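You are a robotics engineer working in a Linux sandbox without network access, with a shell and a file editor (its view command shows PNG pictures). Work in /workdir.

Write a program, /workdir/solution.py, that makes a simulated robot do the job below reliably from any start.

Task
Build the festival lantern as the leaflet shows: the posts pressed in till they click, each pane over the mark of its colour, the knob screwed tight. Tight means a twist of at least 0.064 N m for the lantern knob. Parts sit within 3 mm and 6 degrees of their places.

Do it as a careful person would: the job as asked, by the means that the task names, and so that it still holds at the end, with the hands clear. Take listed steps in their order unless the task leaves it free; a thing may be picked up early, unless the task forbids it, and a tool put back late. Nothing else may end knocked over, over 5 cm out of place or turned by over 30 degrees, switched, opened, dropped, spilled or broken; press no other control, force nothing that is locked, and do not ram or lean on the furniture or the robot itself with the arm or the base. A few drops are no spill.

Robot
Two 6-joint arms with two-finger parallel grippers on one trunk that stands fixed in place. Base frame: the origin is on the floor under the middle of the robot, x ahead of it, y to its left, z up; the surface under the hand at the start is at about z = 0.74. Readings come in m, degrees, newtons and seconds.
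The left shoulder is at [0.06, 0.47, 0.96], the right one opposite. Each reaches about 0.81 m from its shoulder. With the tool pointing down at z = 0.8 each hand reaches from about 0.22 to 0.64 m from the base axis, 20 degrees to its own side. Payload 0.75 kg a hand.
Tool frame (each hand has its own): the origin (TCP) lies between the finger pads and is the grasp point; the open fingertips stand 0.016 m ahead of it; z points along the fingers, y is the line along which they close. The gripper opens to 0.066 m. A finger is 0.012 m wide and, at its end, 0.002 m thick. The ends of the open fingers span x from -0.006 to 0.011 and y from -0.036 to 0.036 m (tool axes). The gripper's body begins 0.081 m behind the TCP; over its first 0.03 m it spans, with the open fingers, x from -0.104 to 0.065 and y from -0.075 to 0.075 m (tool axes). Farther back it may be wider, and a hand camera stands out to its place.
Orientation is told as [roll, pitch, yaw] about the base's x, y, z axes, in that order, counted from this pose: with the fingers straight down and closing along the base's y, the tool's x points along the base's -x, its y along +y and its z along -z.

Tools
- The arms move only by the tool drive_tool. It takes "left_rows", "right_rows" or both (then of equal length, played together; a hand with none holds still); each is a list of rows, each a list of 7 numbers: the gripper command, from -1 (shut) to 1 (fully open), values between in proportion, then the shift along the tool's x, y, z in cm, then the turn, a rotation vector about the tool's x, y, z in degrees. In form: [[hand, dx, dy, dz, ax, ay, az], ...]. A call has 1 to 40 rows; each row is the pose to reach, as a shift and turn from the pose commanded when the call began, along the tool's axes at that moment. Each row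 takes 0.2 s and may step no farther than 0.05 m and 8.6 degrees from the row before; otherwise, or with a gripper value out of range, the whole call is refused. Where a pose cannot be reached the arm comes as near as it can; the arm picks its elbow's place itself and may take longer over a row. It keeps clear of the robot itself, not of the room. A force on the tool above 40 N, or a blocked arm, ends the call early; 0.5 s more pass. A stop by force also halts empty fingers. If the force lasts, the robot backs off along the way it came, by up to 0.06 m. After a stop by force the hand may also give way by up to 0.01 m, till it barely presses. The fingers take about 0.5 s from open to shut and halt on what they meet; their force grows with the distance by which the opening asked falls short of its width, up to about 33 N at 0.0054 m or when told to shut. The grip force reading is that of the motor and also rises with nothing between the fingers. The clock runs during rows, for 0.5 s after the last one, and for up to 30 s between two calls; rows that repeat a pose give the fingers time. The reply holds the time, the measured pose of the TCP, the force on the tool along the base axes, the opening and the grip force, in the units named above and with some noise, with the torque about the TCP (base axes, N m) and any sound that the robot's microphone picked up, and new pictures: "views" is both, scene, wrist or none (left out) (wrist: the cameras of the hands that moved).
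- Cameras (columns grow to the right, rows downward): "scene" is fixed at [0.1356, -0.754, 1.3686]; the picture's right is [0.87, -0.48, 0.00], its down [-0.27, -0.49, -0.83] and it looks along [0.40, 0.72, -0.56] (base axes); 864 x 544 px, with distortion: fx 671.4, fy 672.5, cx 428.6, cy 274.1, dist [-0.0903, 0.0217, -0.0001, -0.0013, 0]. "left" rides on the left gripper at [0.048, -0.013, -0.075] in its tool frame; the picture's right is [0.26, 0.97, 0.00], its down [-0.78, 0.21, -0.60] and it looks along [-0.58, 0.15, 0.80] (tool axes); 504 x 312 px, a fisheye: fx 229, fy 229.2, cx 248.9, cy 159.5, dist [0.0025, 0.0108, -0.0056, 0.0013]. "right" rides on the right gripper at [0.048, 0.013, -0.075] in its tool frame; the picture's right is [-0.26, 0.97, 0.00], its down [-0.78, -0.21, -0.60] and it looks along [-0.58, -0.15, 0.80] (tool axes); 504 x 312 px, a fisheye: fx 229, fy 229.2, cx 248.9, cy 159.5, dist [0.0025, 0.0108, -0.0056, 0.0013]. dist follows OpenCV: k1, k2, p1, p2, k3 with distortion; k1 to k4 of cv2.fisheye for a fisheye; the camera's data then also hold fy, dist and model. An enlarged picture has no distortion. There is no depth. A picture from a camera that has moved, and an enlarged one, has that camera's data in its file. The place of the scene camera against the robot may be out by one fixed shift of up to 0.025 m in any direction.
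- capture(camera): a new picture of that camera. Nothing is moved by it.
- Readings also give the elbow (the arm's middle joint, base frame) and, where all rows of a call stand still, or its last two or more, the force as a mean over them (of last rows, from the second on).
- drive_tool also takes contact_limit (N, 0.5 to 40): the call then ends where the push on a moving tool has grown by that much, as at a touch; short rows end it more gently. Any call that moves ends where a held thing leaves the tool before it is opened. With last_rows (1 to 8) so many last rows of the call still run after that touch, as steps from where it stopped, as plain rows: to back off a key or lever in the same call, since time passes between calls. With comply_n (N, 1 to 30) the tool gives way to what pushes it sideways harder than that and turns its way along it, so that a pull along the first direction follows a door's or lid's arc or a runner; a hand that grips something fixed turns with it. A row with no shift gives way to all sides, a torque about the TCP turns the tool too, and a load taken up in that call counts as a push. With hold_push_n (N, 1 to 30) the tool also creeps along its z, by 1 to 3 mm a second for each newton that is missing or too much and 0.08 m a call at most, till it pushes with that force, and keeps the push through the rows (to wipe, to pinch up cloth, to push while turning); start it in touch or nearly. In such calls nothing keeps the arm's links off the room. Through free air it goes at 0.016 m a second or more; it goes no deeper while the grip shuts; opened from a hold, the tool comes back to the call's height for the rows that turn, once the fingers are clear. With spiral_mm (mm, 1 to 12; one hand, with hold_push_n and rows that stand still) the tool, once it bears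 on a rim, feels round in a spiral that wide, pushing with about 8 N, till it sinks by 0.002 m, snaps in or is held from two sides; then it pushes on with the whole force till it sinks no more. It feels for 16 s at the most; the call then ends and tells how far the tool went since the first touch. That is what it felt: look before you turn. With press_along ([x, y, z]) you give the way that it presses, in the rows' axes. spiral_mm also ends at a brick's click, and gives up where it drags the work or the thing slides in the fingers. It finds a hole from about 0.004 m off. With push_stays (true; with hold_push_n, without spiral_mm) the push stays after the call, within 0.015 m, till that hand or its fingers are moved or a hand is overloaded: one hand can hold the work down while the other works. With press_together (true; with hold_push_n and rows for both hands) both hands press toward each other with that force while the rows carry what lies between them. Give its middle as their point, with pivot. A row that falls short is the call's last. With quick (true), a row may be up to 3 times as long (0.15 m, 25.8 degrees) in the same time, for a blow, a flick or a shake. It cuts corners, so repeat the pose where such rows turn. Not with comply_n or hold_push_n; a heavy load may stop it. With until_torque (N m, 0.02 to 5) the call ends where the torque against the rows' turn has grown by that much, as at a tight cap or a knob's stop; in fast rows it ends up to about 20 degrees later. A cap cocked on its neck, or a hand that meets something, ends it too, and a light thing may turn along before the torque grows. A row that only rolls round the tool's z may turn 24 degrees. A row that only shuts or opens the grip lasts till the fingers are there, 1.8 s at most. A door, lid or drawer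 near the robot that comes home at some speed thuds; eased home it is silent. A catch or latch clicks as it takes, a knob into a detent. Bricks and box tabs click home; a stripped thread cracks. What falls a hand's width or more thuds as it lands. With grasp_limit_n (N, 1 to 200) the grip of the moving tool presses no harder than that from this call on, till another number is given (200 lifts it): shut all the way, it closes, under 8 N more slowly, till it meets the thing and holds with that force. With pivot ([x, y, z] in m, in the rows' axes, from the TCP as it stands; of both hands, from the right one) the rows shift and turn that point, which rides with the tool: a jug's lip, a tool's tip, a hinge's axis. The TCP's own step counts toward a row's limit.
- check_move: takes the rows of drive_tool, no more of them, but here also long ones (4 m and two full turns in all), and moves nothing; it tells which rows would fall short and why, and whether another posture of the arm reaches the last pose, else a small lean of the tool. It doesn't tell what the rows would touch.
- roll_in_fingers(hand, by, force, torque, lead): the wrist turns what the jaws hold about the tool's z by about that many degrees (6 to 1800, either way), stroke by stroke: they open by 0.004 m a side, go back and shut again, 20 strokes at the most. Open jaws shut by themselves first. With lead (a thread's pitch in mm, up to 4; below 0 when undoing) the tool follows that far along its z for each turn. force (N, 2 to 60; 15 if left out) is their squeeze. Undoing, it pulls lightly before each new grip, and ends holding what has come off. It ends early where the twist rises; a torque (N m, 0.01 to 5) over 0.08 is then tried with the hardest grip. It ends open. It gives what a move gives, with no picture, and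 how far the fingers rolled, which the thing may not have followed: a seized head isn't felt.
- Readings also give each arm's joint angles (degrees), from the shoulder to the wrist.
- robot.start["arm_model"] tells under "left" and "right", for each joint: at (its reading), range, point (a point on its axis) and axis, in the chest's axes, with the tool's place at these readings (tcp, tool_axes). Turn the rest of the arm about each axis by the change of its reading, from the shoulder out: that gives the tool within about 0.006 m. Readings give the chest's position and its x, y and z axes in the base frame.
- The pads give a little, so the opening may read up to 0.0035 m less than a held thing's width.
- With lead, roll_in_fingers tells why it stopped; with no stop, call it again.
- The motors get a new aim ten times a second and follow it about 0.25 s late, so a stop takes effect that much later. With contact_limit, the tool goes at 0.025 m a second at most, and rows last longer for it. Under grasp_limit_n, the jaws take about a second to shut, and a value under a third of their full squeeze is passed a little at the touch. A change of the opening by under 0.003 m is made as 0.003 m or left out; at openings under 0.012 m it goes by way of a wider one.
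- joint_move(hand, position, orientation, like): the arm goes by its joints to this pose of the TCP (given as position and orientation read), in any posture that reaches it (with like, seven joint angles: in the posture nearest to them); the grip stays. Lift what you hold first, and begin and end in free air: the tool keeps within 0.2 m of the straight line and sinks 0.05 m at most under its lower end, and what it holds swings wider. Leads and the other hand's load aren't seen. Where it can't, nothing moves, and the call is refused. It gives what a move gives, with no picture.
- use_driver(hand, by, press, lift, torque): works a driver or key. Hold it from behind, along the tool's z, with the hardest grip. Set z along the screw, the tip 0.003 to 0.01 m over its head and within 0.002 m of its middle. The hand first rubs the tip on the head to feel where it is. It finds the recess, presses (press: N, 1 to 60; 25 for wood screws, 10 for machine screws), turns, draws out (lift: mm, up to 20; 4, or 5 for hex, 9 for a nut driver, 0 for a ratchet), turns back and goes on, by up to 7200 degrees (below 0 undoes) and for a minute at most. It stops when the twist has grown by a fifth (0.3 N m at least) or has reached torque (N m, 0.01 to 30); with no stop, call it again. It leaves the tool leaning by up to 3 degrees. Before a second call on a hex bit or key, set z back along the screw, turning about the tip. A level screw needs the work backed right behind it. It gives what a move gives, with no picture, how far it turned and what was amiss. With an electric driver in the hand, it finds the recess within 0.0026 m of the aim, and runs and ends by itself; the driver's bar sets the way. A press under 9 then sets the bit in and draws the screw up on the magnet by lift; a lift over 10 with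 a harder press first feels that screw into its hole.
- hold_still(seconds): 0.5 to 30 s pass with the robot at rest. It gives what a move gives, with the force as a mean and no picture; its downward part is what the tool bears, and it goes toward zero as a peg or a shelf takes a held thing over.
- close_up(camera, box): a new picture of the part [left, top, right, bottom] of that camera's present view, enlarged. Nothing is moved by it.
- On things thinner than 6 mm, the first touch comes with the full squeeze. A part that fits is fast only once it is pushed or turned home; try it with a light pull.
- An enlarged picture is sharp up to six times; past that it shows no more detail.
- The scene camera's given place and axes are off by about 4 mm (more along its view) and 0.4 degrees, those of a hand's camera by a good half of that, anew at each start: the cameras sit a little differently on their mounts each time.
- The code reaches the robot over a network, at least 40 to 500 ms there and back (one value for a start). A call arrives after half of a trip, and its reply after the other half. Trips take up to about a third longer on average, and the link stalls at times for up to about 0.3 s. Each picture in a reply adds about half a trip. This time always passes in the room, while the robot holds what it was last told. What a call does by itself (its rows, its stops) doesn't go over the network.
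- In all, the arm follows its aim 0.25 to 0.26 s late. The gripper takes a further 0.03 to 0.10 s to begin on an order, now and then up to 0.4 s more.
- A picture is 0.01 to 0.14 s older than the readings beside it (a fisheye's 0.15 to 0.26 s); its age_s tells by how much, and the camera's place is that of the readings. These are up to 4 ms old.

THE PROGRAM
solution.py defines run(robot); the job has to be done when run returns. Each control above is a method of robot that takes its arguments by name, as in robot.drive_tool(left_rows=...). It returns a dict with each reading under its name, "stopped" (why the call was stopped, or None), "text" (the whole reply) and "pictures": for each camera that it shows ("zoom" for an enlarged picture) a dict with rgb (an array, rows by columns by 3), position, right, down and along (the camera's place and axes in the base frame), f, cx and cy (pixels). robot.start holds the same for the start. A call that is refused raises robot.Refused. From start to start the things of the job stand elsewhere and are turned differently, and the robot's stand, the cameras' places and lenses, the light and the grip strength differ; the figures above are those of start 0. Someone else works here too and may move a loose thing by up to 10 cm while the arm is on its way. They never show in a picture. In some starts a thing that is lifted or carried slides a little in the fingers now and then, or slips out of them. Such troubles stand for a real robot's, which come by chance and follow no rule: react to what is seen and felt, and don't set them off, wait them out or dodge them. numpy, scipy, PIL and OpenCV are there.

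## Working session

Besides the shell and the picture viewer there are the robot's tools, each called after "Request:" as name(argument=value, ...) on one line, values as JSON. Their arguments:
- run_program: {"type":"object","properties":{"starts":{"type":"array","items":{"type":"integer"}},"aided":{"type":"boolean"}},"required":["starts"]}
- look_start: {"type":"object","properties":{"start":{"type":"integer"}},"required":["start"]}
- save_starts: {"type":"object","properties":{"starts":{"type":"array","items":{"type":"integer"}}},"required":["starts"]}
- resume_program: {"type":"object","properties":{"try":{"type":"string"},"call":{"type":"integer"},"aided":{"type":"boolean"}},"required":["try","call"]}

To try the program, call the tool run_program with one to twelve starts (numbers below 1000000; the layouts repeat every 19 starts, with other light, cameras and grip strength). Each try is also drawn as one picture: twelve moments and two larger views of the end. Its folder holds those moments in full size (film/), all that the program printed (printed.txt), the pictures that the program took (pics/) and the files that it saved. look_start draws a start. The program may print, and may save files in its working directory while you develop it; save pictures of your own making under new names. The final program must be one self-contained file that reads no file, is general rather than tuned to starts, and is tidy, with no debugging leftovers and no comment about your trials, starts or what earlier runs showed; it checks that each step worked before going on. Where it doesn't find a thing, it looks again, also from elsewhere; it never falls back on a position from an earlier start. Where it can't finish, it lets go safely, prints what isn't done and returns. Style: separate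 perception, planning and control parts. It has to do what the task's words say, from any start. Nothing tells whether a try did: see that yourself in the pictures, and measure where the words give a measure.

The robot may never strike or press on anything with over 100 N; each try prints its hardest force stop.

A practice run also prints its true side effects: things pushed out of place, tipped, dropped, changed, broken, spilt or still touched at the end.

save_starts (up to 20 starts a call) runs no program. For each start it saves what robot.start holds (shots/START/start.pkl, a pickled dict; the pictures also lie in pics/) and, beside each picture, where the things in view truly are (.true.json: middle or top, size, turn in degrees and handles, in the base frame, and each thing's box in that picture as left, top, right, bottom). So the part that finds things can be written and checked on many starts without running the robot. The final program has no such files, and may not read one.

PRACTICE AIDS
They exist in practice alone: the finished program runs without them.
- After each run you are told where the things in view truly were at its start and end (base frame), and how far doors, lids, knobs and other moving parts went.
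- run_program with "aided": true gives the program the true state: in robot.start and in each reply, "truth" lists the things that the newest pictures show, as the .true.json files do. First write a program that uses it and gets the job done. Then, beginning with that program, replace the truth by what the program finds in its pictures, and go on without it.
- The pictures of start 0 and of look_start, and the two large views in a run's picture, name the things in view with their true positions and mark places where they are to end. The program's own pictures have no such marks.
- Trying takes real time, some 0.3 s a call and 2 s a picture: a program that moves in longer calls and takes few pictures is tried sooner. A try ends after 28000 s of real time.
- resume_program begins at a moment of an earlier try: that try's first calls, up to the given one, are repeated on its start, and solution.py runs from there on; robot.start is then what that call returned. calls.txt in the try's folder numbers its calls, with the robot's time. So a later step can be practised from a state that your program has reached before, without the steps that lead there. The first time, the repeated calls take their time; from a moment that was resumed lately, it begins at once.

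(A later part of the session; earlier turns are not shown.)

```bash
cd /workdir && cat dev/src/a_geometry.py dev/src/b_shapes.py
```

```text
"""Builds the festival lantern: candle, six posts, six panes, crown ring, dome and knob.

The file has five parts: geometry, the shapes of the things, perception, planning and
control; the job itself follows at the end. Units are metres, radians and newtons.
"""
import functools
import itertools

import cv2
import numpy as np
from scipy.optimize import least_squares
from scipy.spatial import ConvexHull
from scipy.spatial.transform import Rotation

MM = 1e-3
DEG = np.pi / 180
UP = np.array([0.0, 0.0, 1.0])
FINGERS_DOWN = np.diag([-1.0, 1.0, -1.0])
inv = np.linalg.inv
norm = np.linalg.norm


class Trouble(Exception):
    """A step cannot be done."""


class Upset(Trouble):
    """Things are not as they were thought to be; a new look may mend that."""


# ======================================================================================
# Geometry
# ======================================================================================

def frame(rotation=np.eye(3), position=(0, 0, 0)):
    pose = np.eye(4)
    pose[:3, :3], pose[:3, 3] = rotation, position
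    return pose


def turn(vector):
    return cv2.Rodrigues(np.asarray(vector, float))[0]


def shift(x=0.0, y=0.0, z=0.0):
    return frame(position=(x, y, z))


def upright(position, yaw=0.0):
    return frame(turn(UP * yaw), position)


def twist(step):
    """The pose that a shift and a rotation vector stand for."""
    return frame(turn(step[3:6]), step[:3])


def untwist(pose):
    return np.r_[pose[:3, 3], Rotation.from_matrix(pose[:3, :3]).as_rotvec()]


def gap(pose, target):
    """Shift and turn, along the base axes, that take a pose to a target."""
    return np.r_[target[:3, 3] - pose[:3, 3],
                 Rotation.from_matrix(target[:3, :3] @ pose[:3, :3].T).as_rotvec()]


def apply(pose, points):
    return np.asarray(points, float) @ pose[:3, :3].T + pose[:3, 3]


def unit(vectors):
    return vectors / np.maximum(norm(vectors, axis=-1, keepdims=True), 1e-12)


def heading(angle):
    return np.array([np.cos(angle), np.sin(angle), 0.0])


def bearing(vector):
    return np.arctan2(vector[1], vector[0])


def yaw_of(pose):
    return bearing(pose[:3, 0])


def tilt_of(pose):
    return np.arccos(np.clip(pose[2, 2], -1, 1))


def wrap(angle, period=2 * np.pi):
    return (angle + period / 2) % period - period / 2


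def polygon(radius, z, corners, start=0.0):
    angles = start + np.arange(corners) * 2 * np.pi / corners
    return np.c_[radius * np.cos(angles), radius * np.sin(angles), np.full(corners, z)]


def lathe(profile, corners=36, start=0.0):
    """The corners of a body of revolution with the given (radius, height) profile."""
    return np.vstack([polygon(r, z, corners, start) for r, z in profile])


def box(xs, ys, zs):
    return np.array(list(itertools.product(xs, ys, zs)), float)


def along_path(corners, step, closed=True, trim=0.0):
    """Points and tangents spread evenly along a polyline, keeping off its corners by trim."""
    corners = np.asarray(corners, float)
    ends = np.roll(corners, -1, axis=0)
    if not closed:
        corners, ends = corners[:-1], ends[:-1]
    tangents = unit(ends - corners)
    lengths = np.maximum(norm(ends - corners, axis=1) - 2 * trim, 0)
    edges = np.r_[0, np.cumsum(lengths)]
    count = max(int(edges[-1] / step), 1)
    way = (np.arange(count) + 0.5) * edges[-1] / count
    i = np.clip(np.searchsorted(edges, way) - 1, 0, len(corners) - 1)
    return corners[i] + tangents[i] * (way - edges[i] + trim)[:, None], tangents[i]


def thin_out(points, cell):
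    return points[np.unique(np.floor(points / cell), axis=0, return_index=True)[1]]


class Solid:
    """A convex body, given by its corners."""

    def __init__(self, corners):
        hull = ConvexHull(corners)
        self.corners = np.asarray(corners)[hull.vertices]
        self.planes = np.unique(hull.equations.round(6), axis=0)
        self.triangles = np.asarray(corners)[hull.simplices]
        self.middle = self.corners.mean(0)

    def surface(self, step):
        points = [self.corners]
        for a, b, c in self.triangles:
            count = int(max(norm(a - b), norm(b - c), norm(c - a)) / step) + 1
            i, j = np.triu_indices(count + 1)
            points.append(a + np.outer(i / count, b - a) + np.outer(1 - j / count, c - a))
        return np.vstack(points)

    def distance(self, points):
        """How far the points lie outside; a lower bound, and negative inside."""
        return (points @ self.planes[:, :3].T + self.planes[:, 3]).max(-1)

    def hides(self, eye, points, margin):
        """Whether the body, grown by the margin, lies between the eye and the points."""
        at_eye = self.planes[:, :3] @ eye + self.planes[:, 3] - margin
        slope = (points - eye) @ self.planes[:, :3].T
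        slope = np.where(np.abs(slope) < 1e-12, 1e-12, slope)
        crossing = -at_eye / slope
        enter = np.where(slope < 0, crossing, 0).max(1)
        leave = np.where(slope > 0, crossing, 1).min(1)
        return np.maximum(enter, 0) < np.minimum(leave, 1)

    def silhouette(self, eye, step):
        """Points and tangents of the outline that the body shows to the eye."""
        axis = unit(self.middle - eye)
        across = unit(np.cross(axis, [0.31, 0.57, 0.11]))
        rays = self.corners - eye
        flat = rays @ np.c_[across, np.cross(axis, across)] / (rays @ axis)[:, None]
        rim = cv2.convexHull((flat * 1000).astype(np.float32), returnPoints=False).ravel()
        return along_path(self.corners[rim], step)


# ======================================================================================
# The shapes of the things
# ======================================================================================

TABLE = 0.74
WORK_AREA = np.array([(0.12, -0.72), (0.8, 0.6)])
TABLE_SAMPLES = box(np.arange(0.25, 0.7, 0.015), np.arange(-0.65, 0.45, 0.015), [TABLE])
TRAY_FLOOR = 4 * MM
BASE_HEIGHT = 22 * MM
SOCKET_CIRCLE = 62 * MM
PEG, POST_BODY, POST_TOP = 13 * MM, 106 * MM, 116 * MM
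RING_HEIGHT = 11 * MM
RECESS, SPIGOT, NECK_TOP, STUD_TOP = 6 * MM, 6 * MM, 53 * MM, 65 * MM
RACK_PITCH = 46 * MM
PANE_COLOURS = ("pink", "orange", "teal")
MARK_COLOURS = PANE_COLOURS * 2

# The colours of the things under even light.
PAINT = {
    "pink": (205, 75, 145), "orange": (235, 130, 55), "teal": (45, 140, 150), "red": (190, 40, 50),
    "wood": (150, 95, 70), "table": (195, 160, 125),
}
# How paints of little colour differ from the table (see tints_of), and how much that varies.
PLAIN_PAINT = {
    "table": ((0, 0, -0.05), (0.07, 0.07, 0.3)), "wood": ((0.16, -0.02, -0.37), (0.06, 0.08, 0.25)),
    "wax": ((-0.15, 0.16, 0.2), (0.07, 0.08, 0.35)), "brass": ((-0.03, -0.45, -0.3), (0.12, 0.2, 0.5)),
    "blue": ((-0.35, 0.5, -0.6), (0.12, 0.15, 0.35)), "dark": ((0.2, 0.05, -1.5), (0.22, 0.2, 0.5)),
}


def contrast(left, right):
    """The way in which the colour changes across an edge, from its right to its left."""
    return unit(np.log(np.array(PAINT[left], float) / PAINT[right]))


class Shape:
    """Convex solids, and the edges by which a camera can place them.

    outlined are those solids whose silhouettes show; lines are (points, tangents) or
    (points, tangents, contrast) of edges that are fixed on the thing.
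    """

    def __init__(self, solids=(), outlined=(), lines=(), step=2 * MM):
        self.outlined = [Solid(corners) for corners in outlined]
        self.solids = [Solid(corners) for corners in solids] + self.outlined
        self.lines, self.step = list(lines), step
        self.hull = Solid(np.vstack([solid.corners for solid in self.solids]))
        self.corners = self.hull.corners

    def cloud(self):
        """Points all over the surface."""
        return thin_out(np.vstack([solid.surface(5 * MM) for solid in self.solids]), 6 * MM)

    def edges(self, eye):
        """Points, tangents and contrasts of the edges that the thing does not hide itself."""
        parts = self.lines + [solid.silhouette(eye, self.step) for solid in self.outlined]
        points, tangents = (np.vstack([part[i] for part in parts]) for i in (0, 1))
        tints = np.vstack([np.tile(part[2] if len(part) > 2 else np.zeros(3), (len(part[0]), 1)) for part in parts])
        shown = ~self.hides(eye, points, -0.15 * MM)
        return points[shown], tangents[shown], tints[shown]

    def hides(self, eye, points, margin):
        hidden = np.zeros(len(points), bool)
        near = np.flatnonzero(self.hull.hides(eye, points, max(margin, 0)))
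        if len(near):
            for solid in self.solids:
                hidden[near] |= solid.hides(eye, points[near], margin)
        return hidden


class Group:
    """Several shapes, each with its pose, that a camera places as one."""

    def __init__(self, members):
        self.members = members
        self.corners = np.vstack([apply(pose, shape.corners) for shape, pose in members])

    def edges(self, eye):
        parts = []
        for shape, pose in self.members:
            points, tangents, tints = shape.edges(apply(inv(pose), eye))
            points = apply(pose, points)
            shown = np.ones(len(points), bool)
            for other, place in self.members:
                if place is not pose:
                    shown &= ~other.hides(apply(inv(place), eye), apply(inv(place), points), -0.15 * MM)
            parts.append((points[shown], tangents[shown] @ pose[:3, :3].T, tints[shown]))
        return tuple(np.vstack(part) for part in zip(*parts))


def round_edge(radius, z, middle=(0, 0, 0), step=3 * MM):
    return along_path(polygon(radius, z, 48) + middle, step)


def socket_pose(k):
    """In the base's frame, the place of post k."""
    return upright(SOCKET_CIRCLE * heading(60 * DEG * k))


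def bay_pose(k):
    """In the base's frame, the place of the pane over mark k, between posts k and k + 1."""
    angle = (30 + 60 * k) * DEG
    return upright(SOCKET_CIRCLE * np.cos(30 * DEG) * heading(angle), angle + np.pi / 2)


def mark_corners(k):
    corners = np.array([(48, -17, 0), (72, -17, 0), (72, 17, 0), (48, 17, 0)]) * MM
    return apply(upright((0, 0, 0), (30 + 60 * k) * DEG), corners)


def make_base():
    """The frame lies in the middle of the top, with x toward socket 0."""
    lines = [(*along_path(mark_corners(k), 3 * MM, trim=1.5 * MM), contrast(colour, "wood"))
             for k, colour in enumerate(MARK_COLOURS)]
    lines.append(along_path(polygon(88 * MM, 0, 6), 4 * MM, trim=2 * MM))
    return Shape([lathe([(88 * MM, -BASE_HEIGHT), (88 * MM, 0)], 6)], lines=lines)


def make_post():
    """The frame lies where the peg begins, with x toward a groove."""
    section = [(5.3, 0.7), (8.45, 2.45), (9.5, 0)]
    top = [(5.8, 0), (8.9, 1.3), (9.5, 0)]
    rib = np.array([(u, side * v, z) for z, corners in ((0, section), (101, section), (105, top))
                    for u, v in corners for side in (1, -1)]) * MM
    ribs = [apply(upright((0, 0, 0), (30 + 60 * k) * DEG), rib) for k in range(6)]
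    core = lathe([(5.8 * MM, 0), (5.8 * MM, POST_BODY)], 6, 30 * DEG)
    peg = lathe([(4 * MM, -PEG), (5.2 * MM, 2 * MM - PEG), (5.2 * MM, 0)], 6, 30 * DEG)
    pin = lathe([(4 * MM, POST_BODY), (4 * MM, POST_BODY + 6 * MM), (1.8 * MM, POST_TOP)], 16)
    return Shape([core, peg], ribs + [pin], step=2.5 * MM)


def make_pane():
    """The frame lies in the middle of the foot, with y across the faces."""
    outline = [(22.5, 0), (25.5, 3), (25.5, 101), (22.5, 104)]
    return Shape(outlined=[np.array([(s * x, y, z) for x, z in outline for s in (1, -1) for y in (-1.5, 1.5)]) * MM])


def make_ring():
    """The frame lies in the middle of the underside, with x toward a hole."""
    piece = np.array([(80, 0), (60, 34.64), (36.1, 20.85), (41.7, 0)]) * MM
    pieces = [apply(upright((0, 0, 0), 60 * DEG * k), [(x, side * y, z) for x, y in piece for z in (0, RING_HEIGHT)])
              for k in range(6) for side in (1, -1)]
    lines = [along_path(polygon(80 * MM, RING_HEIGHT, 6), 3 * MM, trim=2 * MM), round_edge(41.7 * MM, RING_HEIGHT)]
    lines += [round_edge(6.3 * MM, RING_HEIGHT, socket_pose(k)[:3, 3]) for k in range(6)]
    return Shape(pieces, lines=lines)


def make_dome():
    """The frame lies in the middle of the underside."""
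    shell = [(46, 6)] + [(46 * np.cos(a), 9.5 + 31 * np.sin(a)) for a in np.linspace(0, 80 * DEG, 9)]
    neck, stud = [(11.4, 38), (11.4, 52), (10.5, 53)], [(2.9, 53), (2.9, 63.5), (2, 65)]
    return Shape([lathe(np.array([(40, 0), (40, 6)]) * MM)], [lathe(np.array(p) * MM) for p in (shell, neck, stud)])


def make_rack():
    """The tray with its two racks. The frame lies on the table under the first post, x along the row."""
    batten = np.array([(-13, -14), (243, -14), (247, -10), (247, 10), (243, 14), (-13, 14), (-17, 10), (-17, -10)])
    rails = [[(-15, y, 24), (245, y, 24)] for y in (97, 143)]
    lines = [along_path(np.c_[batten, np.full(8, 19)] * MM, 5 * MM)]
    lines += [along_path(np.array(rail) * MM, 5 * MM, closed=False) for rail in rails]
    solids = [np.array([(x, y, z) for x, y in batten for z in (4, 19)]), box((-17, 247), (97, 143), (4, 24)),
              box((-23, 253), (-42, 192), (0, 10))]
    return Shape([corners * MM for corners in solids], lines=lines)


def make_tray():
    """The rim of the tray that holds the ring. The frame lies on the table under its middle."""
    bars = [box((s * 133, s * 139), (-119, 119), (0, 11)) for s in (1, -1)]
    bars += [box((-139, 139), (s * 113, s * 119), (0, 11)) for s in (1, -1)]
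    rim = np.array([(139, 119, 11), (-139, 119, 11), (-139, -119, 11), (139, -119, 11)]) * MM
    return Shape([corners * MM for corners in bars], lines=[along_path(rim, 6 * MM, trim=20 * MM)])


BASE, POST, PANE, RING, DOME = make_base(), make_post(), make_pane(), make_ring(), make_dome()
RACK, TRAY = make_rack(), make_tray()
CANDLE = Shape(outlined=[lathe(np.array(profile) * MM) for profile in
                         ([(19, 0), (19, 38.5), (17.8, 40)], [(2.2, 40), (4, 45), (0.8, 58)])])

KNOB = Shape(outlined=[lathe(np.array(profile) * MM) for profile in
                       ([(12, 0), (12, 14.5), (11, 16), (4.6, 20.5)], [(4.6, 20.5), (3.3, 25.5), (0.3, 28)])], step=1.5 * MM)

# One finger in the tool's frame, with its tip on the plane y = 0, and the rest of the hand.
FINGER_PARTS = [
    np.vstack([box((-2, 8), (0, 3), [17]), box((-28, 20), (2, 26), [-35])]) * MM,
    np.vstack([box((-28, 20), (2, 26), [-35]), box((-34, 27), (3, 28), [-47, -75])]) * MM,
]
FINGERS = [Shape([part * [1, side, 1] for part in FINGER_PARTS]) for side in (1, -1)]
HAND = Shape([box((-50, 28), (-75, 75), (-72, -200)) * MM, box((-104, 0), (-45, 45), (-90, -140)) * MM,
              box((25, 65), (-30, 30), (-68, -95)) * MM])
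PAD = np.array([2.5, 0, 11]) * MM        # where the fingertips press
FULL_OPENING = 0.066
ROBOT_PLATE = Shape([box((0.05, 0.175), (-0.6, 0.6), (0.82, 0.855))])
SHAPES = {"robot": ROBOT_PLATE, "tray": TRAY, "rack": RACK, "base": BASE, "candle": CANDLE, "post": POST, "pane": PANE,
          "ring": RING, "dome": DOME, "knob": KNOB}




class Pattern:
    """The paints by which a thing is first made out in a wide picture.

    A patch holds a paint, a height over the table, points about the thing's middle and a weight,
    which is negative where the paint should not be. period is the turn after which it looks the same.
    """

    def __init__(self, patches, period=0.0, step=6 * DEG):
        self.patches = [(paint, height * MM, points, weight) for paint, height, points, weight in patches]
        self.yaws = np.arange(0, max(period, step) - step / 2, step)


def patch(xs, ys):
    """Points all over a rectangle that is given in millimetres."""
    return box(np.arange(xs[0], xs[1] + 0.1, 1.5), np.arange(ys[0], ys[1] + 0.1, 1.5), [0]) * MM


def band(inner, outer, corners=48):
    """Points between two regular polygons with these radii in millimetres."""
    return np.vstack([along_path(polygon(r * MM, 0, corners), 1.5 * MM)[0] for r in np.arange(inner + 0.5, outer, 1.5)])


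def border(xs, ys, inner, outer):
    """Points along a rectangle, from inner to outer millimetres outside it."""
    points = patch(np.add(xs, (-outer, outer)), np.add(ys, (-outer, outer)))
    outside = np.abs(points[:, :2] / MM - [np.mean(xs), np.mean(ys)]) - [np.ptp(xs) / 2, np.ptp(ys) / 2]
    return points[outside.max(1) > inner]


def marks(*bays):
    return np.vstack([apply(upright((0, 0, 0), (30 + 60 * k) * DEG), patch((48, 72), (-17, 17))) for k in bays])


def row(points):
    return np.vstack([points + (RACK_PITCH * k, 0, 0) for k in range(6)])


PATTERNS = {
    "base": Pattern([("pink", 22, marks(0, 3), 0.5), ("pink", 22, marks(1, 2, 4, 5), -0.5), ("pink", 22, band(0, 40), -0.5),
                     ("teal", 22, marks(2, 5), 0.5), ("teal", 22, marks(0, 1, 3, 4), -0.5), ("teal", 22, band(0, 40), -0.5)], np.pi),
    "ring": Pattern([("wood", 23, band(52, 78, 6), 1), ("wood", 23, band(0, 34), -0.6), ("wood", 23, band(84, 96, 6), -0.6)], 60 * DEG, 4 * DEG),
    "tray": Pattern([("blue", 8, border((-139, 139), (-119, 119), -14, -2), 1),
                     ("blue", 8, border((-139, 139), (-119, 119), 2, 14), -1)], np.pi, 3 * DEG),
    "dome": Pattern([("red", 12, band(0, 42), 0.6), ("red", 30, band(0, 30), 0.4), ("red", 12, band(54, 66), -1)]),
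    "candle": Pattern([("wax", 4, band(0, 17), 0.4), ("wax", 22, band(0, 17), 0.3), ("wax", 41, band(9, 17), 0.3),
                       ("wax", 4, band(23, 30), -0.5), ("wax", 41, band(23, 30), -0.5)]),
    "knob": Pattern([("brass", 6, band(0, 10), 0.3), ("brass", 15, band(0, 10), 0.3), ("brass", 8, band(18, 26), -0.5),
                     (("table", "blue"), 8, band(18, 30), 0.4)]),
    "rack": Pattern([("dark", 50, row(band(0, 6)), 0.15), ("dark", 115, row(band(0, 6)), 0.15),
                     (PANE_COLOURS, 50, row(patch((0, 0), (98, 142))), 0.15), (PANE_COLOURS, 100, row(patch((0, 0), (98, 142))), 0.15),
                     ("blue", 8, border((-23, 253), (-42, 192), -12, -2), 0.4),
                     ("blue", 8, border((-23, 253), (-42, 192), 2, 12), -0.4)], 2 * np.pi, 3 * DEG),
}
```

```bash
cd /workdir && cat dev/src/h_job.py
```

```text
# ======================================================================================
# The job
# ======================================================================================

HOVER = 5 * MM
KNOB_TORQUE = 0.1
NOWHERE = shift(5, 0, 0)


class Job:
    """The steps of the leaflet."""

    def __init__(self, robot):
        self.robot, self.world = robot, World()
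        self.arms = {side: Arm(robot, side) for side in ("left", "right")}
        self.look = Lookout(self.arms, self.world)
        self.base, self.tray, self.rack, self.candle, self.ring, self.dome, self.knob = (
            self.world.add(kind, NOWHERE) for kind in ("base", "tray", "rack", "candle", "ring", "dome", "knob"))
        self.posts = [self.world.add("post", upright((RACK_PITCH * k, 0, 0.019), 30 * DEG), self.rack) for k in range(6)]
        self.panes = [self.world.add("pane", upright((RACK_PITCH * k, 0.12, TRAY_FLOOR), 90 * DEG), self.rack) for k in range(6)]
        self.filled = set()
        self.steps = [("looking over the table", "survey"), ("drawing the base near", "fetch_base"), ("the candle", "set_candle"),
                      *[("a post", "set_post")] * 6, *[("a pane", "set_pane")] * 3, ("turning the lantern", "turn_lantern"),
                      *[("a pane", "set_pane")] * 3, ("the ring", "set_ring"), ("the dome", "set_dome"), ("the knob", "set_knob")]

    # ---- getting ready

    def survey(self):
        for arm in self.arms.values():
            arm.anchor()
        right = self.look.call("right")
        self.look.find_base(right, self.base)
        self.look.calibrate(right, self.base)
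        left = self.look.call("left")
        self.look.calibrate(left, self.base)
        self.look.search(left, [self.rack])
        self.look.read_colours(left, self.rack)
        self.look.search(self.look.call("right"), [self.tray, self.ring, self.dome, self.candle, self.knob])
        self.world.floor = TABLE

    def fetch_base(self):
        """Slides the base to where both arms reach it, with an orange mark toward the left arm."""
        left, right = self.arms["left"].chain, self.arms["right"].chain
        place = choose_work_place(*self.look.free_table(self.base), self.base.position - UP * BASE_HEIGHT, left, right)
        for _ in range(4):
            move = (place - self.base.position) * [1, 1, 0]
            angle = wrap(bearing(left.shoulder - place) - 90 * DEG - yaw_of(self.base.pose), np.pi)
            if norm(move) < 7 * MM and abs(angle) < 10 * DEG:
                break
            self.haul(BASE_GRIPS, 56 * MM, FULL_OPENING, move, [angle])
        self.look.placing += 1
        for arm in self.arms.values():
            if self.look.count_sightings(arm) < 4:
                self.look.calibrate(self.look.call(arm.side), self.base)

    def turn_lantern(self):
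        """Turns the lantern half round by a post, so that its empty bays face the left arm."""
        goal = yaw_of(self.base.pose) + np.pi
        for _ in range(4):
            angle = wrap(goal - yaw_of(self.base.pose))
            if abs(angle) < 12 * DEG:
                return
            angles = [angle] + [angle - 2 * np.pi * np.sign(angle)] * int(abs(angle) > 150 * DEG)
            self.haul(POST_GRIPS, 17 * MM, 34 * MM, np.zeros(3), angles)
        raise Trouble("the lantern does not turn")

    def haul(self, grips, width, opening, move, angles):
        """Slides and turns the lantern on the table, or as much of the way as an arm can."""
        clearance = Clearance(self.world, opening, ignore=self.world.family(self.base))
        for share in (1, 0.6, 0.3):
            options = [(*choose_haul(arm.chain, clearance, grips, haul_poses(self.base.pose, move * share, angle * share)),
                        arm.side, angle) for arm in self.arms.values() for angle in angles]
            cost, grip, side, angle = min(options, key=lambda option: option[0])
            if grip is not None:
                break
        else:
            raise Trouble("no hand can move the lantern")
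        arm = self.look.call(side)
        self.grasp(arm, self.base, grip, opening, 0.04)
        if abs(arm.opening - width) < 5 * MM:
            poses, path = haul_poses(self.base.pose, move * share, angle * share), [arm.q]
            for pose in poses:
                path.append(arm.chain.joints(pose @ grip, path[-1]))
                if path[-1] is None:
                    path.pop()
                    break
            if not arm.creep(path[1:], free=False):
                arm.drive([arm.aim + (path[-1] - arm.q) * part for part in (0.3, 0.6, 0.9, 0.9)])
            moved = arm.pose @ inv(grip)
            self.base.put(upright((*moved[:2, 3], self.base.position[2]), yaw_of(moved)))
        self.release(arm, opening, 0.04)
        self.find_lantern(arm, spread_of((3, 3, 1), (0.3, 0.3, 3)))

    # ---- handling a part

    def find_lantern(self, arm, spread=spread_of((2, 2, 0.7), (0.25, 0.25, 1.5))):
        """Measures the lantern from where the hand is. Returns the picture."""
        picture = self.look.close_up(arm, self.base)
        if not self.look.measure(arm, self.base, spread, picture):
            raise Upset("the lantern is not where it was")
        return picture

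    def grasp(self, arm, thing, grip, opening, rise):
        """Comes down over a thing, looking at it on the way, and shuts the fingers."""
        arm.set_opening(opening)
        self.look.go(arm, arm.chain.joints(shift(z=rise) @ thing.pose @ grip))
        if not self.look.measure(arm, thing, loose_spread(thing.kind, (2.5, 2.5, 1.2), tilt=0.3 if thing is self.base else 1.5)):
            raise Upset(f"the {thing.kind} is not where it was")
        target = thing.pose @ grip
        arm.slide(shift(z=rise - 8 * MM) @ target)
        arm.slide(shift(z=8 * MM) @ target, 8 * MM)
        arm.settle(PAD, apply(target, PAD), 1 * MM, 4)
        arm.sink(PAD, apply(target, PAD))
        arm.move_fingers(0)

    def release(self, arm, opening, rise):
        arm.relax()
        arm.move_fingers(opening)
        arm.slide(shift(z=rise) @ arm.pose, 8 * MM)

    def take(self, arm, thing, seat):
        handling = HANDLING[thing.kind]
        grip = choose_grip(arm.chain, self.world, thing, self.base.pose @ seat)
        if grip is None:
            raise Trouble(f"the {thing.kind} is out of reach")
        self.grasp(arm, thing, grip, handling.opening, rise_over(thing.shape, grip))
        if abs(arm.opening - handling.width) > 5 * MM:
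            self.release(arm, handling.opening, rise_over(thing.shape, grip))
            raise Upset(f"the fingers missed the {thing.kind}")
        thing.put(thing.pose, arm)
        thing.local[1, 3] -= apply(thing.local, apply(grip, PAD))[1]
        stopped = arm.slide(shift(z=handling.lift) @ arm.pose, free=False)
        if stopped:
            raise Upset(stopped)

    def measure_held(self, arm, thing, picture=None):
        """Finds out how a part lies in the fingers."""
        pad = inv(thing.local) @ shift(*PAD)
        picture = picture or self.look.close_up(arm, thing)
        for shifts, turns in (((1.5, 0.7, 3), (1, 2, 2)), ((4, 1, 7), (2, 6, 4))):
            if self.look.measure(arm, thing, spread_of(shifts, turns, pad), picture):
                return
        raise Upset(f"the {thing.kind} is not in the fingers")

    def line_up(self, arm, thing, seat):
        """Brings a held part right over its seat. Returns the seat, turned as the part is."""
        handling = HANDLING[thing.kind]
        clearance = Clearance(self.world, handling.opening, ignore=[thing])
        self.measure_held(arm, thing)
        pose = choose_seat(arm.chain, clearance, handling, self.base.pose @ seat, thing.local)[1]
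        if pose is None:
            raise Trouble(f"the seat of the {thing.kind} is out of reach")
        seat = inv(self.base.pose) @ pose

        def tool(height):
            return shift(z=handling.depth + height) @ self.base.pose @ seat @ inv(thing.local)

        self.look.go(arm, arm.chain.joints(tool(handling.watch)))
        self.find_lantern(arm)
        self.measure_held(arm, thing)
        arm.slide(tool(handling.watch - 4 * MM))
        arm.slide(tool(HOVER + 5 * MM * (thing.kind == "pane")), 3 * MM)
        return seat

    def enter(self, arm, thing, seat):
        """Leads a part's foot into the mouth of its seat."""
        handling = HANDLING[thing.kind]
        tip = apply(thing.local, handling.foot)
        mouth = apply(self.base.pose @ seat, handling.foot) + UP * handling.depth
        arm.settle(tip, mouth - UP * 1 * MM)
        arm.sink(tip, mouth - UP * 3 * MM)

    def height(self, thing, seat):
        foot = HANDLING[thing.kind].foot
        return apply(thing.pose, foot)[2] - apply(self.base.pose @ seat, foot)[2]

    def lower(self, arm, thing, seat):
        """Lowers a part all the way into its seat. Tells whether it got there."""
        handling = HANDLING[thing.kind]
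        tip, target = apply(thing.local, handling.foot), self.base.pose @ seat @ inv(thing.local)
        self.enter(arm, thing, seat)
        if thing.kind == "pane":
            arm.dip(shift(z=handling.depth - 15 * MM) @ target, tip, free=False)
            if self.height(thing, seat) > handling.depth - 7 * MM:
                return False
            arm.slide(shift(z=3 * MM) @ target, 4 * MM, free=False)
            return self.height(thing, seat) < 12 * MM
        arm.dip(shift(z=-1 * MM) @ target, tip, free=False)
        if thing.kind == "post":
            return self.height(thing, seat) < 8 * MM and (arm.clicked() or arm.press(tip, (8, 14, 20)))
        arm.press(tip, [3])
        return self.height(thing, seat) < 3 * MM

    def check_seated(self, arm, thing, seat):
        picture = self.find_lantern(arm)
        seen = self.look.measure(arm, thing, loose_spread(thing.kind, (1, 1, 2), 1.5, 1), picture)
        miss = gap(self.base.pose @ seat, thing.pose)
        thing.put(self.base.pose @ seat, self.base)
        if not (seen and norm(miss[:3]) < 3 * MM and norm(miss[3:5]) < 4 * DEG):
            raise Trouble(f"the {thing.kind} does not sit right")

    def mount(self, side, thing, seat):
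        """Takes a part and puts it in its seat, which is given in the base's frame."""
        arm, handling = self.look.call(side), HANDLING[thing.kind]
        self.take(arm, thing, seat)
        for _ in range(3):
            seat = self.line_up(arm, thing, seat)
            if self.lower(arm, thing, seat):
                break
            arm.slide(shift(z=handling.depth + handling.watch - self.height(thing, seat)) @ arm.pose, free=False)
        else:
            raise Trouble(f"the {thing.kind} does not go in")
        rise = rise_over(thing.shape, inv(thing.local)) + 0.01
        thing.put(self.base.pose @ seat, self.base)
        self.release(arm, handling.opening, rise)
        self.check_seated(arm, thing, seat)

    # ---- the parts

    def emptiest(self, kind, place, farthest):
        """The index of the empty socket or bay that is farthest from the left arm, or nearest."""
        shoulder = self.arms["left"].chain.shoulder
        empty = [k for k in range(6) if (kind, k) not in self.filled]
        return (max if farthest else min)(empty, key=lambda k: norm((self.base.pose @ place(k))[:3, 3] - shoulder))

    def set_candle(self):
        self.mount("right", self.candle, shift(z=-RECESS))

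    def set_post(self):
        k = self.emptiest("post", socket_pose, True)
        self.mount("left", next(post for post in self.posts if post.holder is not self.base), socket_pose(k))
        self.filled.add(("post", k))

    def set_pane(self):
        k = self.emptiest("pane", bay_pose, False)
        self.mount("left", next(pane for pane in self.panes if pane.holder is not self.base and pane.colour == MARK_COLOURS[k]),
                   bay_pose(k))
        self.filled.add(("pane", k))

    def set_ring(self):
        self.mount("right", self.ring, shift(z=POST_BODY))

    def set_dome(self):
        self.mount("right", self.dome, shift(z=POST_BODY + RING_HEIGHT - SPIGOT))

    def set_knob(self):
        arm = self.look.call("right")
        seat = self.dome.local @ shift(z=STUD_TOP - 2 * MM)
        self.take(arm, self.knob, seat)
        seat = self.line_up(arm, self.knob, seat)
        self.enter(arm, self.knob, seat)

    def work(self):
        while self.steps:
            getattr(self, self.steps[0][1])()
            self.steps.pop(0)
        for arm in self.arms.values():
            self.look.park(arm)


def run(robot):
    Job(robot).work()
```

```bash
cd /workdir && cat dev/src/c_vision.py dev/src/d_chain.py
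```

```text
# ======================================================================================
# Perception
# ======================================================================================

class Lens:
    """A pinhole or fisheye projection."""

    def __init__(self, data):
        self.focal = np.array([data["f"], data.get("fy", data["f"])], float)
        self.centre = np.array([data["cx"], data["cy"]], float)
        self.fisheye = np.array(data["dist"], float) if data.get("model") == "fisheye" else None
        self.size = np.array(data["rgb"].shape[1::-1])

    def project(self, rays):
        if self.fisheye is None:
            return self.centre + self.focal * rays[..., :2] / np.maximum(rays[..., 2:], 1e-4)
        off = np.maximum(norm(rays[..., :2], axis=-1, keepdims=True), 1e-9)
        angle = np.arctan2(off, rays[..., 2:])
        k1, k2, k3, k4 = self.fisheye
        a2 = np.minimum(angle, 1.5) ** 2
        return self.centre + self.focal * rays[..., :2] / off * angle * (1 + a2 * (k1 + a2 * (k2 + a2 * (k3 + a2 * k4))))

    def inside(self, pixels, border=2):
        within = np.all((pixels > border) & (pixels < self.size - 1 - border), axis=-1)
        if self.fisheye is not None:
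            within &= norm(pixels - self.centre, axis=-1) < 0.49 * self.size[0]
        return within


class Picture:
    """What a hand's camera saw, with the camera's true pose and the things that block its view."""

    def __init__(self, data, pose, blockers):
        self.lens, self.rgb = Lens(data), np.asarray(data["rgb"], np.float32)
        self.smooth = cv2.GaussianBlur(self.rgb, (0, 0), 0.8)
        self.pose, self.blockers = pose, blockers

    @property
    def eye(self):
        return self.pose[:3, 3]

    def project(self, points):
        return self.lens.project((points - self.eye) @ self.pose[:3, :3])

    def shows(self, points, others=()):
        """Whether the points lie in the picture, clear of the fingers and of other things."""
        shown = self.lens.inside(self.project(points))
        for (shape, pose), margin in [(b, 1.5 * MM) for b in self.blockers] + [(o, 0.7 * MM) for o in others]:
            rest = np.flatnonzero(shown)
            if len(rest):
                local = inv(pose)
                shown[rest] = ~shape.hides(apply(local, self.eye), apply(local, points[rest]), margin)
        return shown

    def sample(self, pixels, image=None):
        pixels = pixels.astype(np.float32).reshape(len(pixels), -1, 2)
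        return cv2.remap(self.smooth if image is None else image, pixels, None, cv2.INTER_LINEAR,
                         borderMode=cv2.BORDER_REPLICATE)


class Probes:
    """Short scan lines across the edges that a thing would show in a picture."""

    SPACING = 0.5

    def __init__(self, picture, shape, pose, reach, others):
        points, tangents, tints = shape.edges(apply(inv(pose), picture.eye))
        world = apply(pose, points)
        shown = picture.shows(world, others)
        points, tangents, tints, world = points[shown], tangents[shown], tints[shown], world[shown]
        pixels = picture.project(world)
        moves = np.stack([picture.project(world + 1e-5 * axis) - pixels for axis in pose[:3, :3].T], -1) / 1e-5
        along = np.einsum("nij,nj->ni", moves, tangents)
        across = unit(along[:, ::-1] * [1, -1])
        pull = np.einsum("ni,nij->nj", across, moves)
        self.count = len(points)
        self.scale = norm(pull, axis=1)                       # pixels for each metre
        self.jacobian = np.c_[pull, np.cross(points, pull)]   # pixels for each unit of twist
        self.weight = np.minimum(norm(along, axis=1) / np.maximum(self.scale, 1e-9), 1)
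        if not self.count:
            return
        self.half = int(np.clip(reach * np.median(self.scale), 2.5, 90) / self.SPACING) + 2
        self.offsets = np.arange(-self.half, self.half + 1) * self.SPACING
        lines = pixels[:, None] + across[:, None] * self.offsets[:, None]
        colours = np.mean([picture.sample(lines + (unit(along) * k)[:, None]) for k in (-1.5, 0, 1.5)], axis=0)
        change = np.gradient(colours, self.SPACING, axis=1)
        self.steepness = norm(change, axis=2)
        relative = change / (colours + 15)
        strength = self.steepness / (norm(colours, axis=2) + 40)
        agreement = np.einsum("nsc,nc->ns", unit(relative), tints)
        gate = np.where(tints.any(1)[:, None], np.clip(agreement * 2 - 0.4, 0, 1), 1)
        self.response = np.tanh((strength / 0.025) ** 1.5) * gate * picture.lens.inside(lines, 1)
        self.peaks = np.zeros(self.response.shape, bool)
        middle = self.steepness[:, 1:-1]
        self.peaks[:, 1:-1] = (middle > self.steepness[:, :-2]) & (middle >= self.steepness[:, 2:])
        self.quality = self.peaks * self.response * np.sqrt(self.steepness / (self.steepness.max(1, keepdims=True) + 1e-6))

    def scores(self, steps, blur):
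        """How well the edges are met after each of these twists."""
        kernel = np.exp(-0.5 * (np.arange(-3 * blur, 3 * blur + 0.1, self.SPACING) / blur) ** 2)
        side = len(kernel) // 2
        padded = np.pad(self.quality, ((0, 0), (side, len(kernel))))
        spread = np.max([padded[:, i:i + len(self.offsets)] * k for i, k in enumerate(kernel)], axis=0)
        spread[:, [0, -1]] = 0
        spread = (spread * self.weight[:, None]).astype(np.float32)
        rows = np.arange(self.count)
        out = []
        for chunk in np.array_split(steps, len(steps) // 2000 + 1):
            index = np.clip(np.rint(chunk @ self.jacobian.T / self.SPACING).astype(int) + self.half, 0, 2 * self.half)
            out.append(spread[rows, index].sum(1))
        return np.concatenate(out)

    def match(self, reach):
        """For each scan line the offset of the likeliest edge, in pixels, and its strength."""
        sigma = np.maximum(reach * self.scale / 1.5, 1.2)[:, None]
        i = np.clip((self.quality * np.exp(-0.5 * (self.offsets / sigma) ** 2)).argmax(1), 1, 2 * self.half - 1)
        rows = np.arange(self.count)
        before, top, after = (self.steepness[rows, i + k] for k in (-1, 0, 1))
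        fine = np.clip(0.5 * (before - after) / np.minimum(before - 2 * top + after, -1e-6), -1, 1)
        return self.offsets[i] + fine * self.SPACING, self.response[rows, i] * self.peaks[rows, i]


class Fit:
    """A pose found in pictures: share is the part of the expected edges that was met."""

    def __init__(self, pose, share=0.0, count=0, covariance=None):
        self.pose, self.share, self.count, self.covariance = pose, share, count, covariance


def spread_of(shifts, turns, about=np.eye(4)):
    """A covariance of a thing's twists, from deviations in millimetres and degrees of a frame on it."""
    rotation, place = about[:3, :3], about[:3, 3]
    carry = np.block([[rotation, np.cross(place, rotation.T).T], [np.zeros((3, 3)), rotation]])
    return carry @ np.diag(np.r_[np.broadcast_to(shifts, 3) * MM, np.broadcast_to(turns, 3) * DEG] ** 2) @ carry.T


def scan_poses(pictures, shape, pose, covariance, others, keep):
    """The best few poses on a grid that spans the uncertainty of the given pose."""
    root = np.linalg.cholesky(covariance)
    first = [p for p in (Probes(picture, shape, pose, 0, others) for picture in pictures) if p.count]
    if not first:
        return [pose]
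    moved = np.vstack([p.jacobian @ root / p.scale[:, None] for p in first])
    probes = [p for p in (Probes(picture, shape, pose, 2.5 * norm(moved, axis=1).max(), others) for picture in pictures)
              if p.count]
    effect = np.vstack([p.jacobian @ root for p in probes])
    values, directions = np.linalg.eigh(effect.T @ effect / len(effect))
    sizes = np.sqrt(np.maximum(values, 1e-12))
    cell = 1.2
    while np.prod(2 * np.floor(2.5 * sizes / cell) + 1) > 30000:
        cell *= 1.15
    grid = np.stack(np.meshgrid(*[np.arange(-n, n + 1) * cell / size for size, n in
                                  zip(sizes, np.floor(2.5 * sizes / cell))]), -1).reshape(-1, 6)
    grid = grid[norm(grid, axis=1) < 3.2]
    steps = grid @ directions.T @ root.T
    scores = sum(p.scores(steps, 0.75 * cell) for p in probes) / len(effect) - 0.004 * (grid ** 2).sum(1)
    best = []
    for _ in range(keep):
        i = scores.argmax()
        best.append(pose @ twist(steps[i]))
        scores[norm((grid - grid[i]) * sizes, axis=1) < 2.5 * cell] = -np.inf
        if np.isinf(scores.max()):
            break
    return best


def refine_pose(pictures, shape, pose, expected, covariance, others, reaches):
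    """Pulls the thing's edges onto those of the pictures, from a pose that is nearly right."""
    stiffness = inv(covariance)
    fit = Fit(pose)
    for reach in reaches:
        probes = [p for p in (Probes(picture, shape, pose, reach, others) for picture in pictures) if p.count]
        if not probes:
            return fit
        offsets, strengths = (np.concatenate(x) for x in zip(*[p.match(reach) for p in probes]))
        jacobian, scale, weight = (np.concatenate([getattr(p, name) for p in probes])
                                   for name in ("jacobian", "scale", "weight"))
        noise = np.hypot(0.3, 0.1 * MM * scale)
        drift = untwist(inv(expected) @ pose)
        step = np.zeros(6)
        for width in np.geomspace(np.maximum(reach * scale / 2, noise), noise, 6):
            miss = offsets - jacobian @ step
            trust = 0.25 * weight * strengths / (1 + (miss / width) ** 2) ** 2 / noise ** 2
            information = jacobian.T @ (jacobian * trust[:, None]) + stiffness
            step = np.linalg.solve(information, jacobian.T @ (trust * offsets) - stiffness @ drift)
        pose = pose @ twist(step)
        met = weight * np.minimum(2 * strengths, 1) * np.exp(-0.5 * ((offsets - jacobian @ step) / (2 * noise)) ** 2)
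        fit = Fit(pose, met.sum() / weight.sum(), met.sum(), inv(information))
    return fit


def fit_pose(pictures, shape, expected, covariance, others=(), keep=3):
    """The pose near the expected one at which the shape fits the pictures best."""
    fits = [refine_pose(pictures, shape, pose, expected, covariance, others, (1.5 * MM, 0.8 * MM, 0.5 * MM))
            for pose in scan_poses(pictures, shape, expected, covariance, others, keep)]

    def merit(fit):
        drift = untwist(inv(expected) @ fit.pose)
        return fit.share - 0.004 * drift @ np.linalg.solve(covariance, drift)

    return max(fits, key=merit)


def tints_of(rgb):
    """Colours as the logarithms of red over green, of blue over green and of their brightness."""
    logs = np.log(np.asarray(rgb, np.float32) + 10)
    return np.stack([logs[..., 0] - logs[..., 1], logs[..., 2] - logs[..., 1], logs.mean(-1)], -1)


def vivid_likeness(rgb, paint):
    """From 0 to 1, how much each pixel has the hue and depth of a paint, however bright."""
    def chroma(values):
        logs = np.log(np.asarray(values, np.float32) + 10)
        return logs - logs.mean(-1, keepdims=True)

    pixels, wanted = chroma(rgb), chroma(PAINT[paint])
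    depth = norm(pixels, axis=-1) + 1e-6
    cosine = pixels @ unit(wanted) / depth
    return np.clip((cosine - 0.8) / 0.12, 0, 1) * np.clip(depth / norm(wanted) * 5 - 1.2, 0, 1)


class TopView:
    """A picture laid onto a grid over the table, as if all that it shows lay at one height."""

    CELL = 3 * MM
    UNSEEN = 0.25

    def __init__(self, picture, area=WORK_AREA, others=()):
        self.picture, self.others = picture, others
        self.grid = np.stack(np.meshgrid(*[np.arange(a, b, self.CELL) for a, b in zip(*area)], [TABLE], indexing="ij"), -1)[:, :, 0]
        self.pixels, self.paint, self.layer = (functools.cache(f) for f in (self.pixels, self.paint, self.layer))

    def pixels(self, height):
        points = self.grid + UP * height
        return self.picture.project(points), self.picture.shows(points.reshape(-1, 3), self.others).reshape(points.shape[:2])

    def paint(self, name):
        """How much each pixel looks like a paint. Plain paints are told by comparing them with the table."""
        picture = self.picture
        if isinstance(name, tuple):
            return np.max([self.paint(one) for one in name], axis=0)
        if name not in PLAIN_PAINT:
            return vivid_likeness(picture.smooth, name).astype(np.float32)
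        tints = tints_of(picture.smooth)
        table = picture.sample(picture.project(TABLE_SAMPLES), tints)[picture.shows(TABLE_SAMPLES), 0]
        warm = table[vivid_likeness(np.exp(np.c_[table[:, 0], 0 * table[:, 0], table[:, 1]] + 5), "table") > 0.5]
        table = np.median(warm[warm[:, 2] >= np.median(warm[:, 2]) - 0.15], axis=0) if len(warm) > 20 else tints_of(PAINT["table"])
        middle, spread = np.array(PLAIN_PAINT[name])
        return np.exp(-0.5 * (((tints - table - middle) / spread) ** 2).sum(-1) ** 2 / 4).astype(np.float32)

    def layer(self, paint, height):
        pixels, shown = self.pixels(height)
        return np.where(shown, self.picture.sample(pixels, self.paint(paint)), self.UNSEEN).astype(np.float32)

    def mean_around(self, layer, points):
        """For each cell the mean of the layer at these points around it."""
        index = np.rint(points[:, :2] / self.CELL).astype(int)
        half = np.abs(index).max()
        kernel = np.zeros((2 * half + 1, 2 * half + 1), np.float32)
        np.add.at(kernel, tuple((index + half).T), 1 / len(points))
        return cv2.filter2D(layer, -1, kernel, borderType=cv2.BORDER_REPLICATE)

    def spot(self, pattern, count):
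        """The likeliest places of a pattern: scores, and poses on the table."""
        scores = np.array([sum(weight * self.mean_around(self.layer(paint, height), points @ turn(UP * yaw).T)
                               for paint, height, points, weight in pattern.patches) for yaw in pattern.yaws])
        best, yaws = scores.max(0), pattern.yaws[scores.argmax(0)]
        found = []
        for _ in range(count):
            cell = np.unravel_index(best.argmax(), best.shape)
            found.append((best[cell], upright(self.grid[cell], yaws[cell])))
            best[norm(self.grid - self.grid[cell], axis=2) < 0.02] = -np.inf
        return found


def pane_colour(picture, pose, others):
    """The colour of the pane at this pose, or None if it does not show plainly."""
    points = apply(pose, box(np.linspace(-0.022, 0.022, 12), [0], np.linspace(0.03, 0.1, 15)))
    points = points[picture.shows(points, others)]
    if len(points) < 10:
        return None
    rgb = picture.sample(picture.project(points))
    votes = np.array([vivid_likeness(rgb, colour).mean() for colour in PANE_COLOURS])
    return PANE_COLOURS[votes.argmax()] if votes.max() > 0.2 + 2 * np.median(votes) else None


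def free_table(views, base):
    """For each cell of the views' grid, how far it is to the nearest place that is not bare table."""
    bare = np.max([view.layer("table", 0) for view in views], axis=0) > 0.5
    bare |= norm(views[0].grid - base, axis=2) < 0.095
    bare = cv2.morphologyEx(bare.astype(np.uint8), cv2.MORPH_CLOSE, np.ones((4, 4), np.uint8))
    return cv2.distanceTransform(np.pad(bare, 1), cv2.DIST_L2, 5)[1:-1, 1:-1] * TopView.CELL
# ======================================================================================
# Planning
# ======================================================================================

JOINTS = [0, 1, 3, 4, 5, 6]          # the readings hold one entry that is no joint
LEAST_ELBOW = 33 * DEG               # straighter than this the arm cannot be placed well
LEAST_WRIST = 14 * DEG               # and straighter than this the wrist winds up
LIMIT_MARGIN = 7 * DEG


def tool_rotation(yaw, tilt=0.0, lean=0.0):
    """Fingers down and turned by yaw; tilt swings them away from the camera, lean to the side."""
    return turn(UP * yaw) @ turn([0, -tilt, 0]) @ turn([lean, 0, 0]) @ FINGERS_DOWN


def camera_pose(picture):
    axes = np.array([picture["right"], picture["down"], picture["along"]], float).T
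    return frame(Rotation.from_matrix(axes).as_matrix(), picture["position"])


class Chain:
    """The kinematics of one arm. Joint angles are always those that the motors read."""

    def __init__(self, start, side):
        model = start["arm_model"][side]
        chest = frame(np.array(start["chest axes"]).T, start["chest position"])
        self.home = np.array(model["at"])[JOINTS] * DEG
        self.axes = unit(np.array(model["axis"])[JOINTS] @ chest[:3, :3].T)
        self.points = apply(chest, np.array(model["point"])[JOINTS])
        self.limits = np.array(model["range"])[JOINTS] * DEG + [LIMIT_MARGIN, -LIMIT_MARGIN]
        self.limits[[2, 4], 0] = LEAST_ELBOW, LEAST_WRIST
        axes = Rotation.from_matrix(np.array(model["tool_axes"]).T).as_matrix()
        self.tool = chest @ frame(axes, model["tcp"])
        self.shoulder = self.points[1]
        self.hand_length = norm(self.tool[:3, 3] - self.points[4])
        self.given_mount = inv(self.tool) @ camera_pose(start["pictures"][side])
        self.mount = self.given_mount
        self.offsets = np.zeros(6)

    def links(self, q):
        """The tool's pose as the motors read it, with each joint's axis and point."""
        pose, axes, points = np.eye(4), np.empty((6, 3)), np.empty((6, 3))
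        for j, (axis, point, angle) in enumerate(zip(self.axes, self.points, q - self.home)):
            axes[j], points[j] = pose[:3, :3] @ axis, pose[:3, :3] @ point + pose[:3, 3]
            rotation = turn(axis * angle)
            pose = pose @ frame(rotation, point - rotation @ point)
        return pose @ self.tool, axes, points

    def read_pose(self, q):
        return self.links(q)[0]

    def pose(self, q):
        """Where the tool truly is."""
        return self.links(q + self.offsets)[0]

    def jacobian(self, q, point):
        """How a point that rides with the tool shifts and turns with each joint."""
        _, axes, points = self.links(q + self.offsets)
        return np.vstack([np.cross(axes, point - points).T, axes.T])

    def read_joints(self, target, seed):
        """The joint angles near the seed at which the motors read this pose, or None."""
        q = np.array(seed, float)
        for _ in range(30):
            pose, axes, points = self.links(q)
            error = np.r_[target[:3, 3] - pose[:3, 3],
                          cv2.Rodrigues(target[:3, :3] @ pose[:3, :3].T)[0].ravel()]
            if np.abs(error).max() < 2e-5:
                return q
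            jac = np.vstack([np.cross(axes, pose[:3, 3] - points).T, axes.T])
            step = np.linalg.solve(jac.T @ jac + 1e-7 * np.eye(6), jac.T @ error)
            q += step * min(1, 0.5 / np.abs(step).max())
        return None

    def wrist(self, pose):
        return pose[:3, 3] - self.hand_length * pose[:3, 2]

    def stretch(self, pose):
        return norm(self.wrist(pose) - self.shoulder)

    def joints(self, target, seed=None):
        """The joint angles, within their limits, that truly bring the tool to a pose, or None."""
        if not 0.2 < self.stretch(target) < 0.6:
            return None
        if seed is None:
            azimuth = bearing(self.wrist(target) - self.shoulder)
            roll = wrap(bearing(target[:3, 1]) - np.pi / 2 - azimuth)
            seed = np.array([azimuth * self.axes[0, 2], 0.5, 1.3, 0.0, 1.3, 0.0])
            seed[5] = roll * np.sign(self.links(seed)[1][5, 2])
        q = self.read_joints(target, seed + self.offsets)
        if q is None:
            return None
        q -= self.offsets
        return q if np.all((q > self.limits[:, 0]) & (q < self.limits[:, 1])) else None

    def sharpen(self, q, read_pose, turn_error):
        """Joint angles that are known only roughly, made exact by the pose that was read with them."""
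        pose, axes, points = self.links(q)
        weights = 1 / np.r_[[0.05 * MM] * 3, [turn_error] * 3]
        jac = np.vstack([np.cross(axes, pose[:3, 3] - points).T, axes.T]) * weights[:, None]
        return q + np.linalg.solve(jac.T @ jac + np.eye(6) / (0.05 * DEG) ** 2, jac.T @ (gap(pose, read_pose) * weights))

    def nudge(self, q, target, tip, fixed, give=0.15 * MM):
        """Joint angles near q that bring the tip, a point of the tool, to where the target pose has it.

        The fixed joints stay as they are; the tool's tilt and, by give, the tip's height make up for that.
        """
        weights = 1 / np.r_[0.1 * MM, 0.1 * MM, give, 1 * DEG, 1 * DEG, 0.5 * DEG]
        free = np.setdiff1d(np.arange(6), fixed)
        q = q.copy()
        for _ in range(2):
            pose = self.pose(q)
            error = np.r_[apply(target, tip) - apply(pose, tip), gap(pose, target)[3:]] * weights
            jac = self.jacobian(q, apply(pose, tip))[:, free] * weights[:, None]
            q[free] += np.linalg.solve(jac.T @ jac + np.eye(len(free)) / (3 * DEG) ** 2, jac.T @ error)
        return q

    def line(self, q, target, step):
        """Joint angles along the straight way of the tool to a pose, or None."""
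        start = self.pose(q)
        move = gap(start, target)
        count = int(np.ceil(max(norm(move[:3]) / step, norm(move[3:]) / (5 * DEG), 1)))
        path = []
        for share in np.arange(1, count + 1) / count:
            q = self.joints(frame(turn(move[3:] * share) @ start[:3, :3], start[:3, 3] + move[:3] * share), q)
            if q is None:
                return None
            path.append(q)
        return path

    def swing(self, q, goal):
        """Joint angles from one posture to another: the wrist goes straight and never winds up."""
        first, last = self.pose(q), self.pose(goal)
        a, b = self.wrist(first), self.wrist(last)
        far = max(norm(b - a), norm(last[:3, 3] - first[:3, 3]))
        count = int(np.ceil(max(far / 0.035, np.abs(goal - q).max() / (6.5 * DEG), 1)))
        path = []
        for share in np.arange(1, count) / count:
            between = q + (goal - q) * share
            rotation = self.pose(between)[:3, :3]
            found = self.joints(frame(rotation, a + (b - a) * share + self.hand_length * rotation[:, 2]), between)
            path.append(between if found is None else found)
        return path + [goal]


def calibrate(chains, sightings):
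    """Fits joint offsets and camera mounts to sightings of the lantern base.

    A sighting holds the arm's side, its joint angles, the base's pose in the camera's frame
    and a key that is the same for all sightings of the base in one place. Returns the base's
    pose for each key.
    """
    sides, keys = list(chains), sorted({s[3] for s in sightings})
    first = {}
    for side, q, seen, key in reversed(sightings):
        pose = chains[side].pose(q) @ chains[side].mount @ seen
        first[key] = [pose[0, 3], pose[1, 3], yaw_of(pose)]
    spread = np.tile(np.r_[[1.5 * DEG] * 6, [2 * MM] * 3, [0.25 * DEG] * 3], len(sides))

    def unpack(x):
        arms = {side: (x[12 * i:12 * i + 6], chains[side].given_mount @ twist(x[12 * i + 6:12 * i + 12]))
                for i, side in enumerate(sides)}
        rest = x[len(spread):]
        bases = {key: upright((*rest[1 + 3 * i:3 + 3 * i], rest[0]), rest[3 + 3 * i]) for i, key in enumerate(keys)}
        return arms, bases

    def errors(x):
        arms, bases = unpack(x)
        out = [x[:len(spread)] / spread, [(x[len(spread)] - TABLE - BASE_HEIGHT) / (2 * MM)]]
        for side, q, seen, key in sightings:
            offsets, mount = arms[side]
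            miss = inv(bases[key]) @ chains[side].read_pose(q + offsets) @ mount @ seen
            out += [miss[:3, 3] / (0.25 * MM), cv2.Rodrigues(miss[:3, :3])[0].ravel() / (0.1 * DEG)]
        return np.concatenate(out)

    guess = np.concatenate([np.r_[chains[side].offsets, untwist(inv(chains[side].given_mount) @ chains[side].mount)]
                            for side in sides] + [[TABLE + BASE_HEIGHT]] + [first[key] for key in keys])
    rough = least_squares(errors, guess, x_scale=0.01, max_nfev=10).x
    arms, bases = unpack(least_squares(errors, rough, x_scale=0.01, loss="soft_l1", f_scale=2, max_nfev=15).x)
    for side, (offsets, mount) in arms.items():
        chains[side].offsets, chains[side].mount = offsets, mount
    return bases
```

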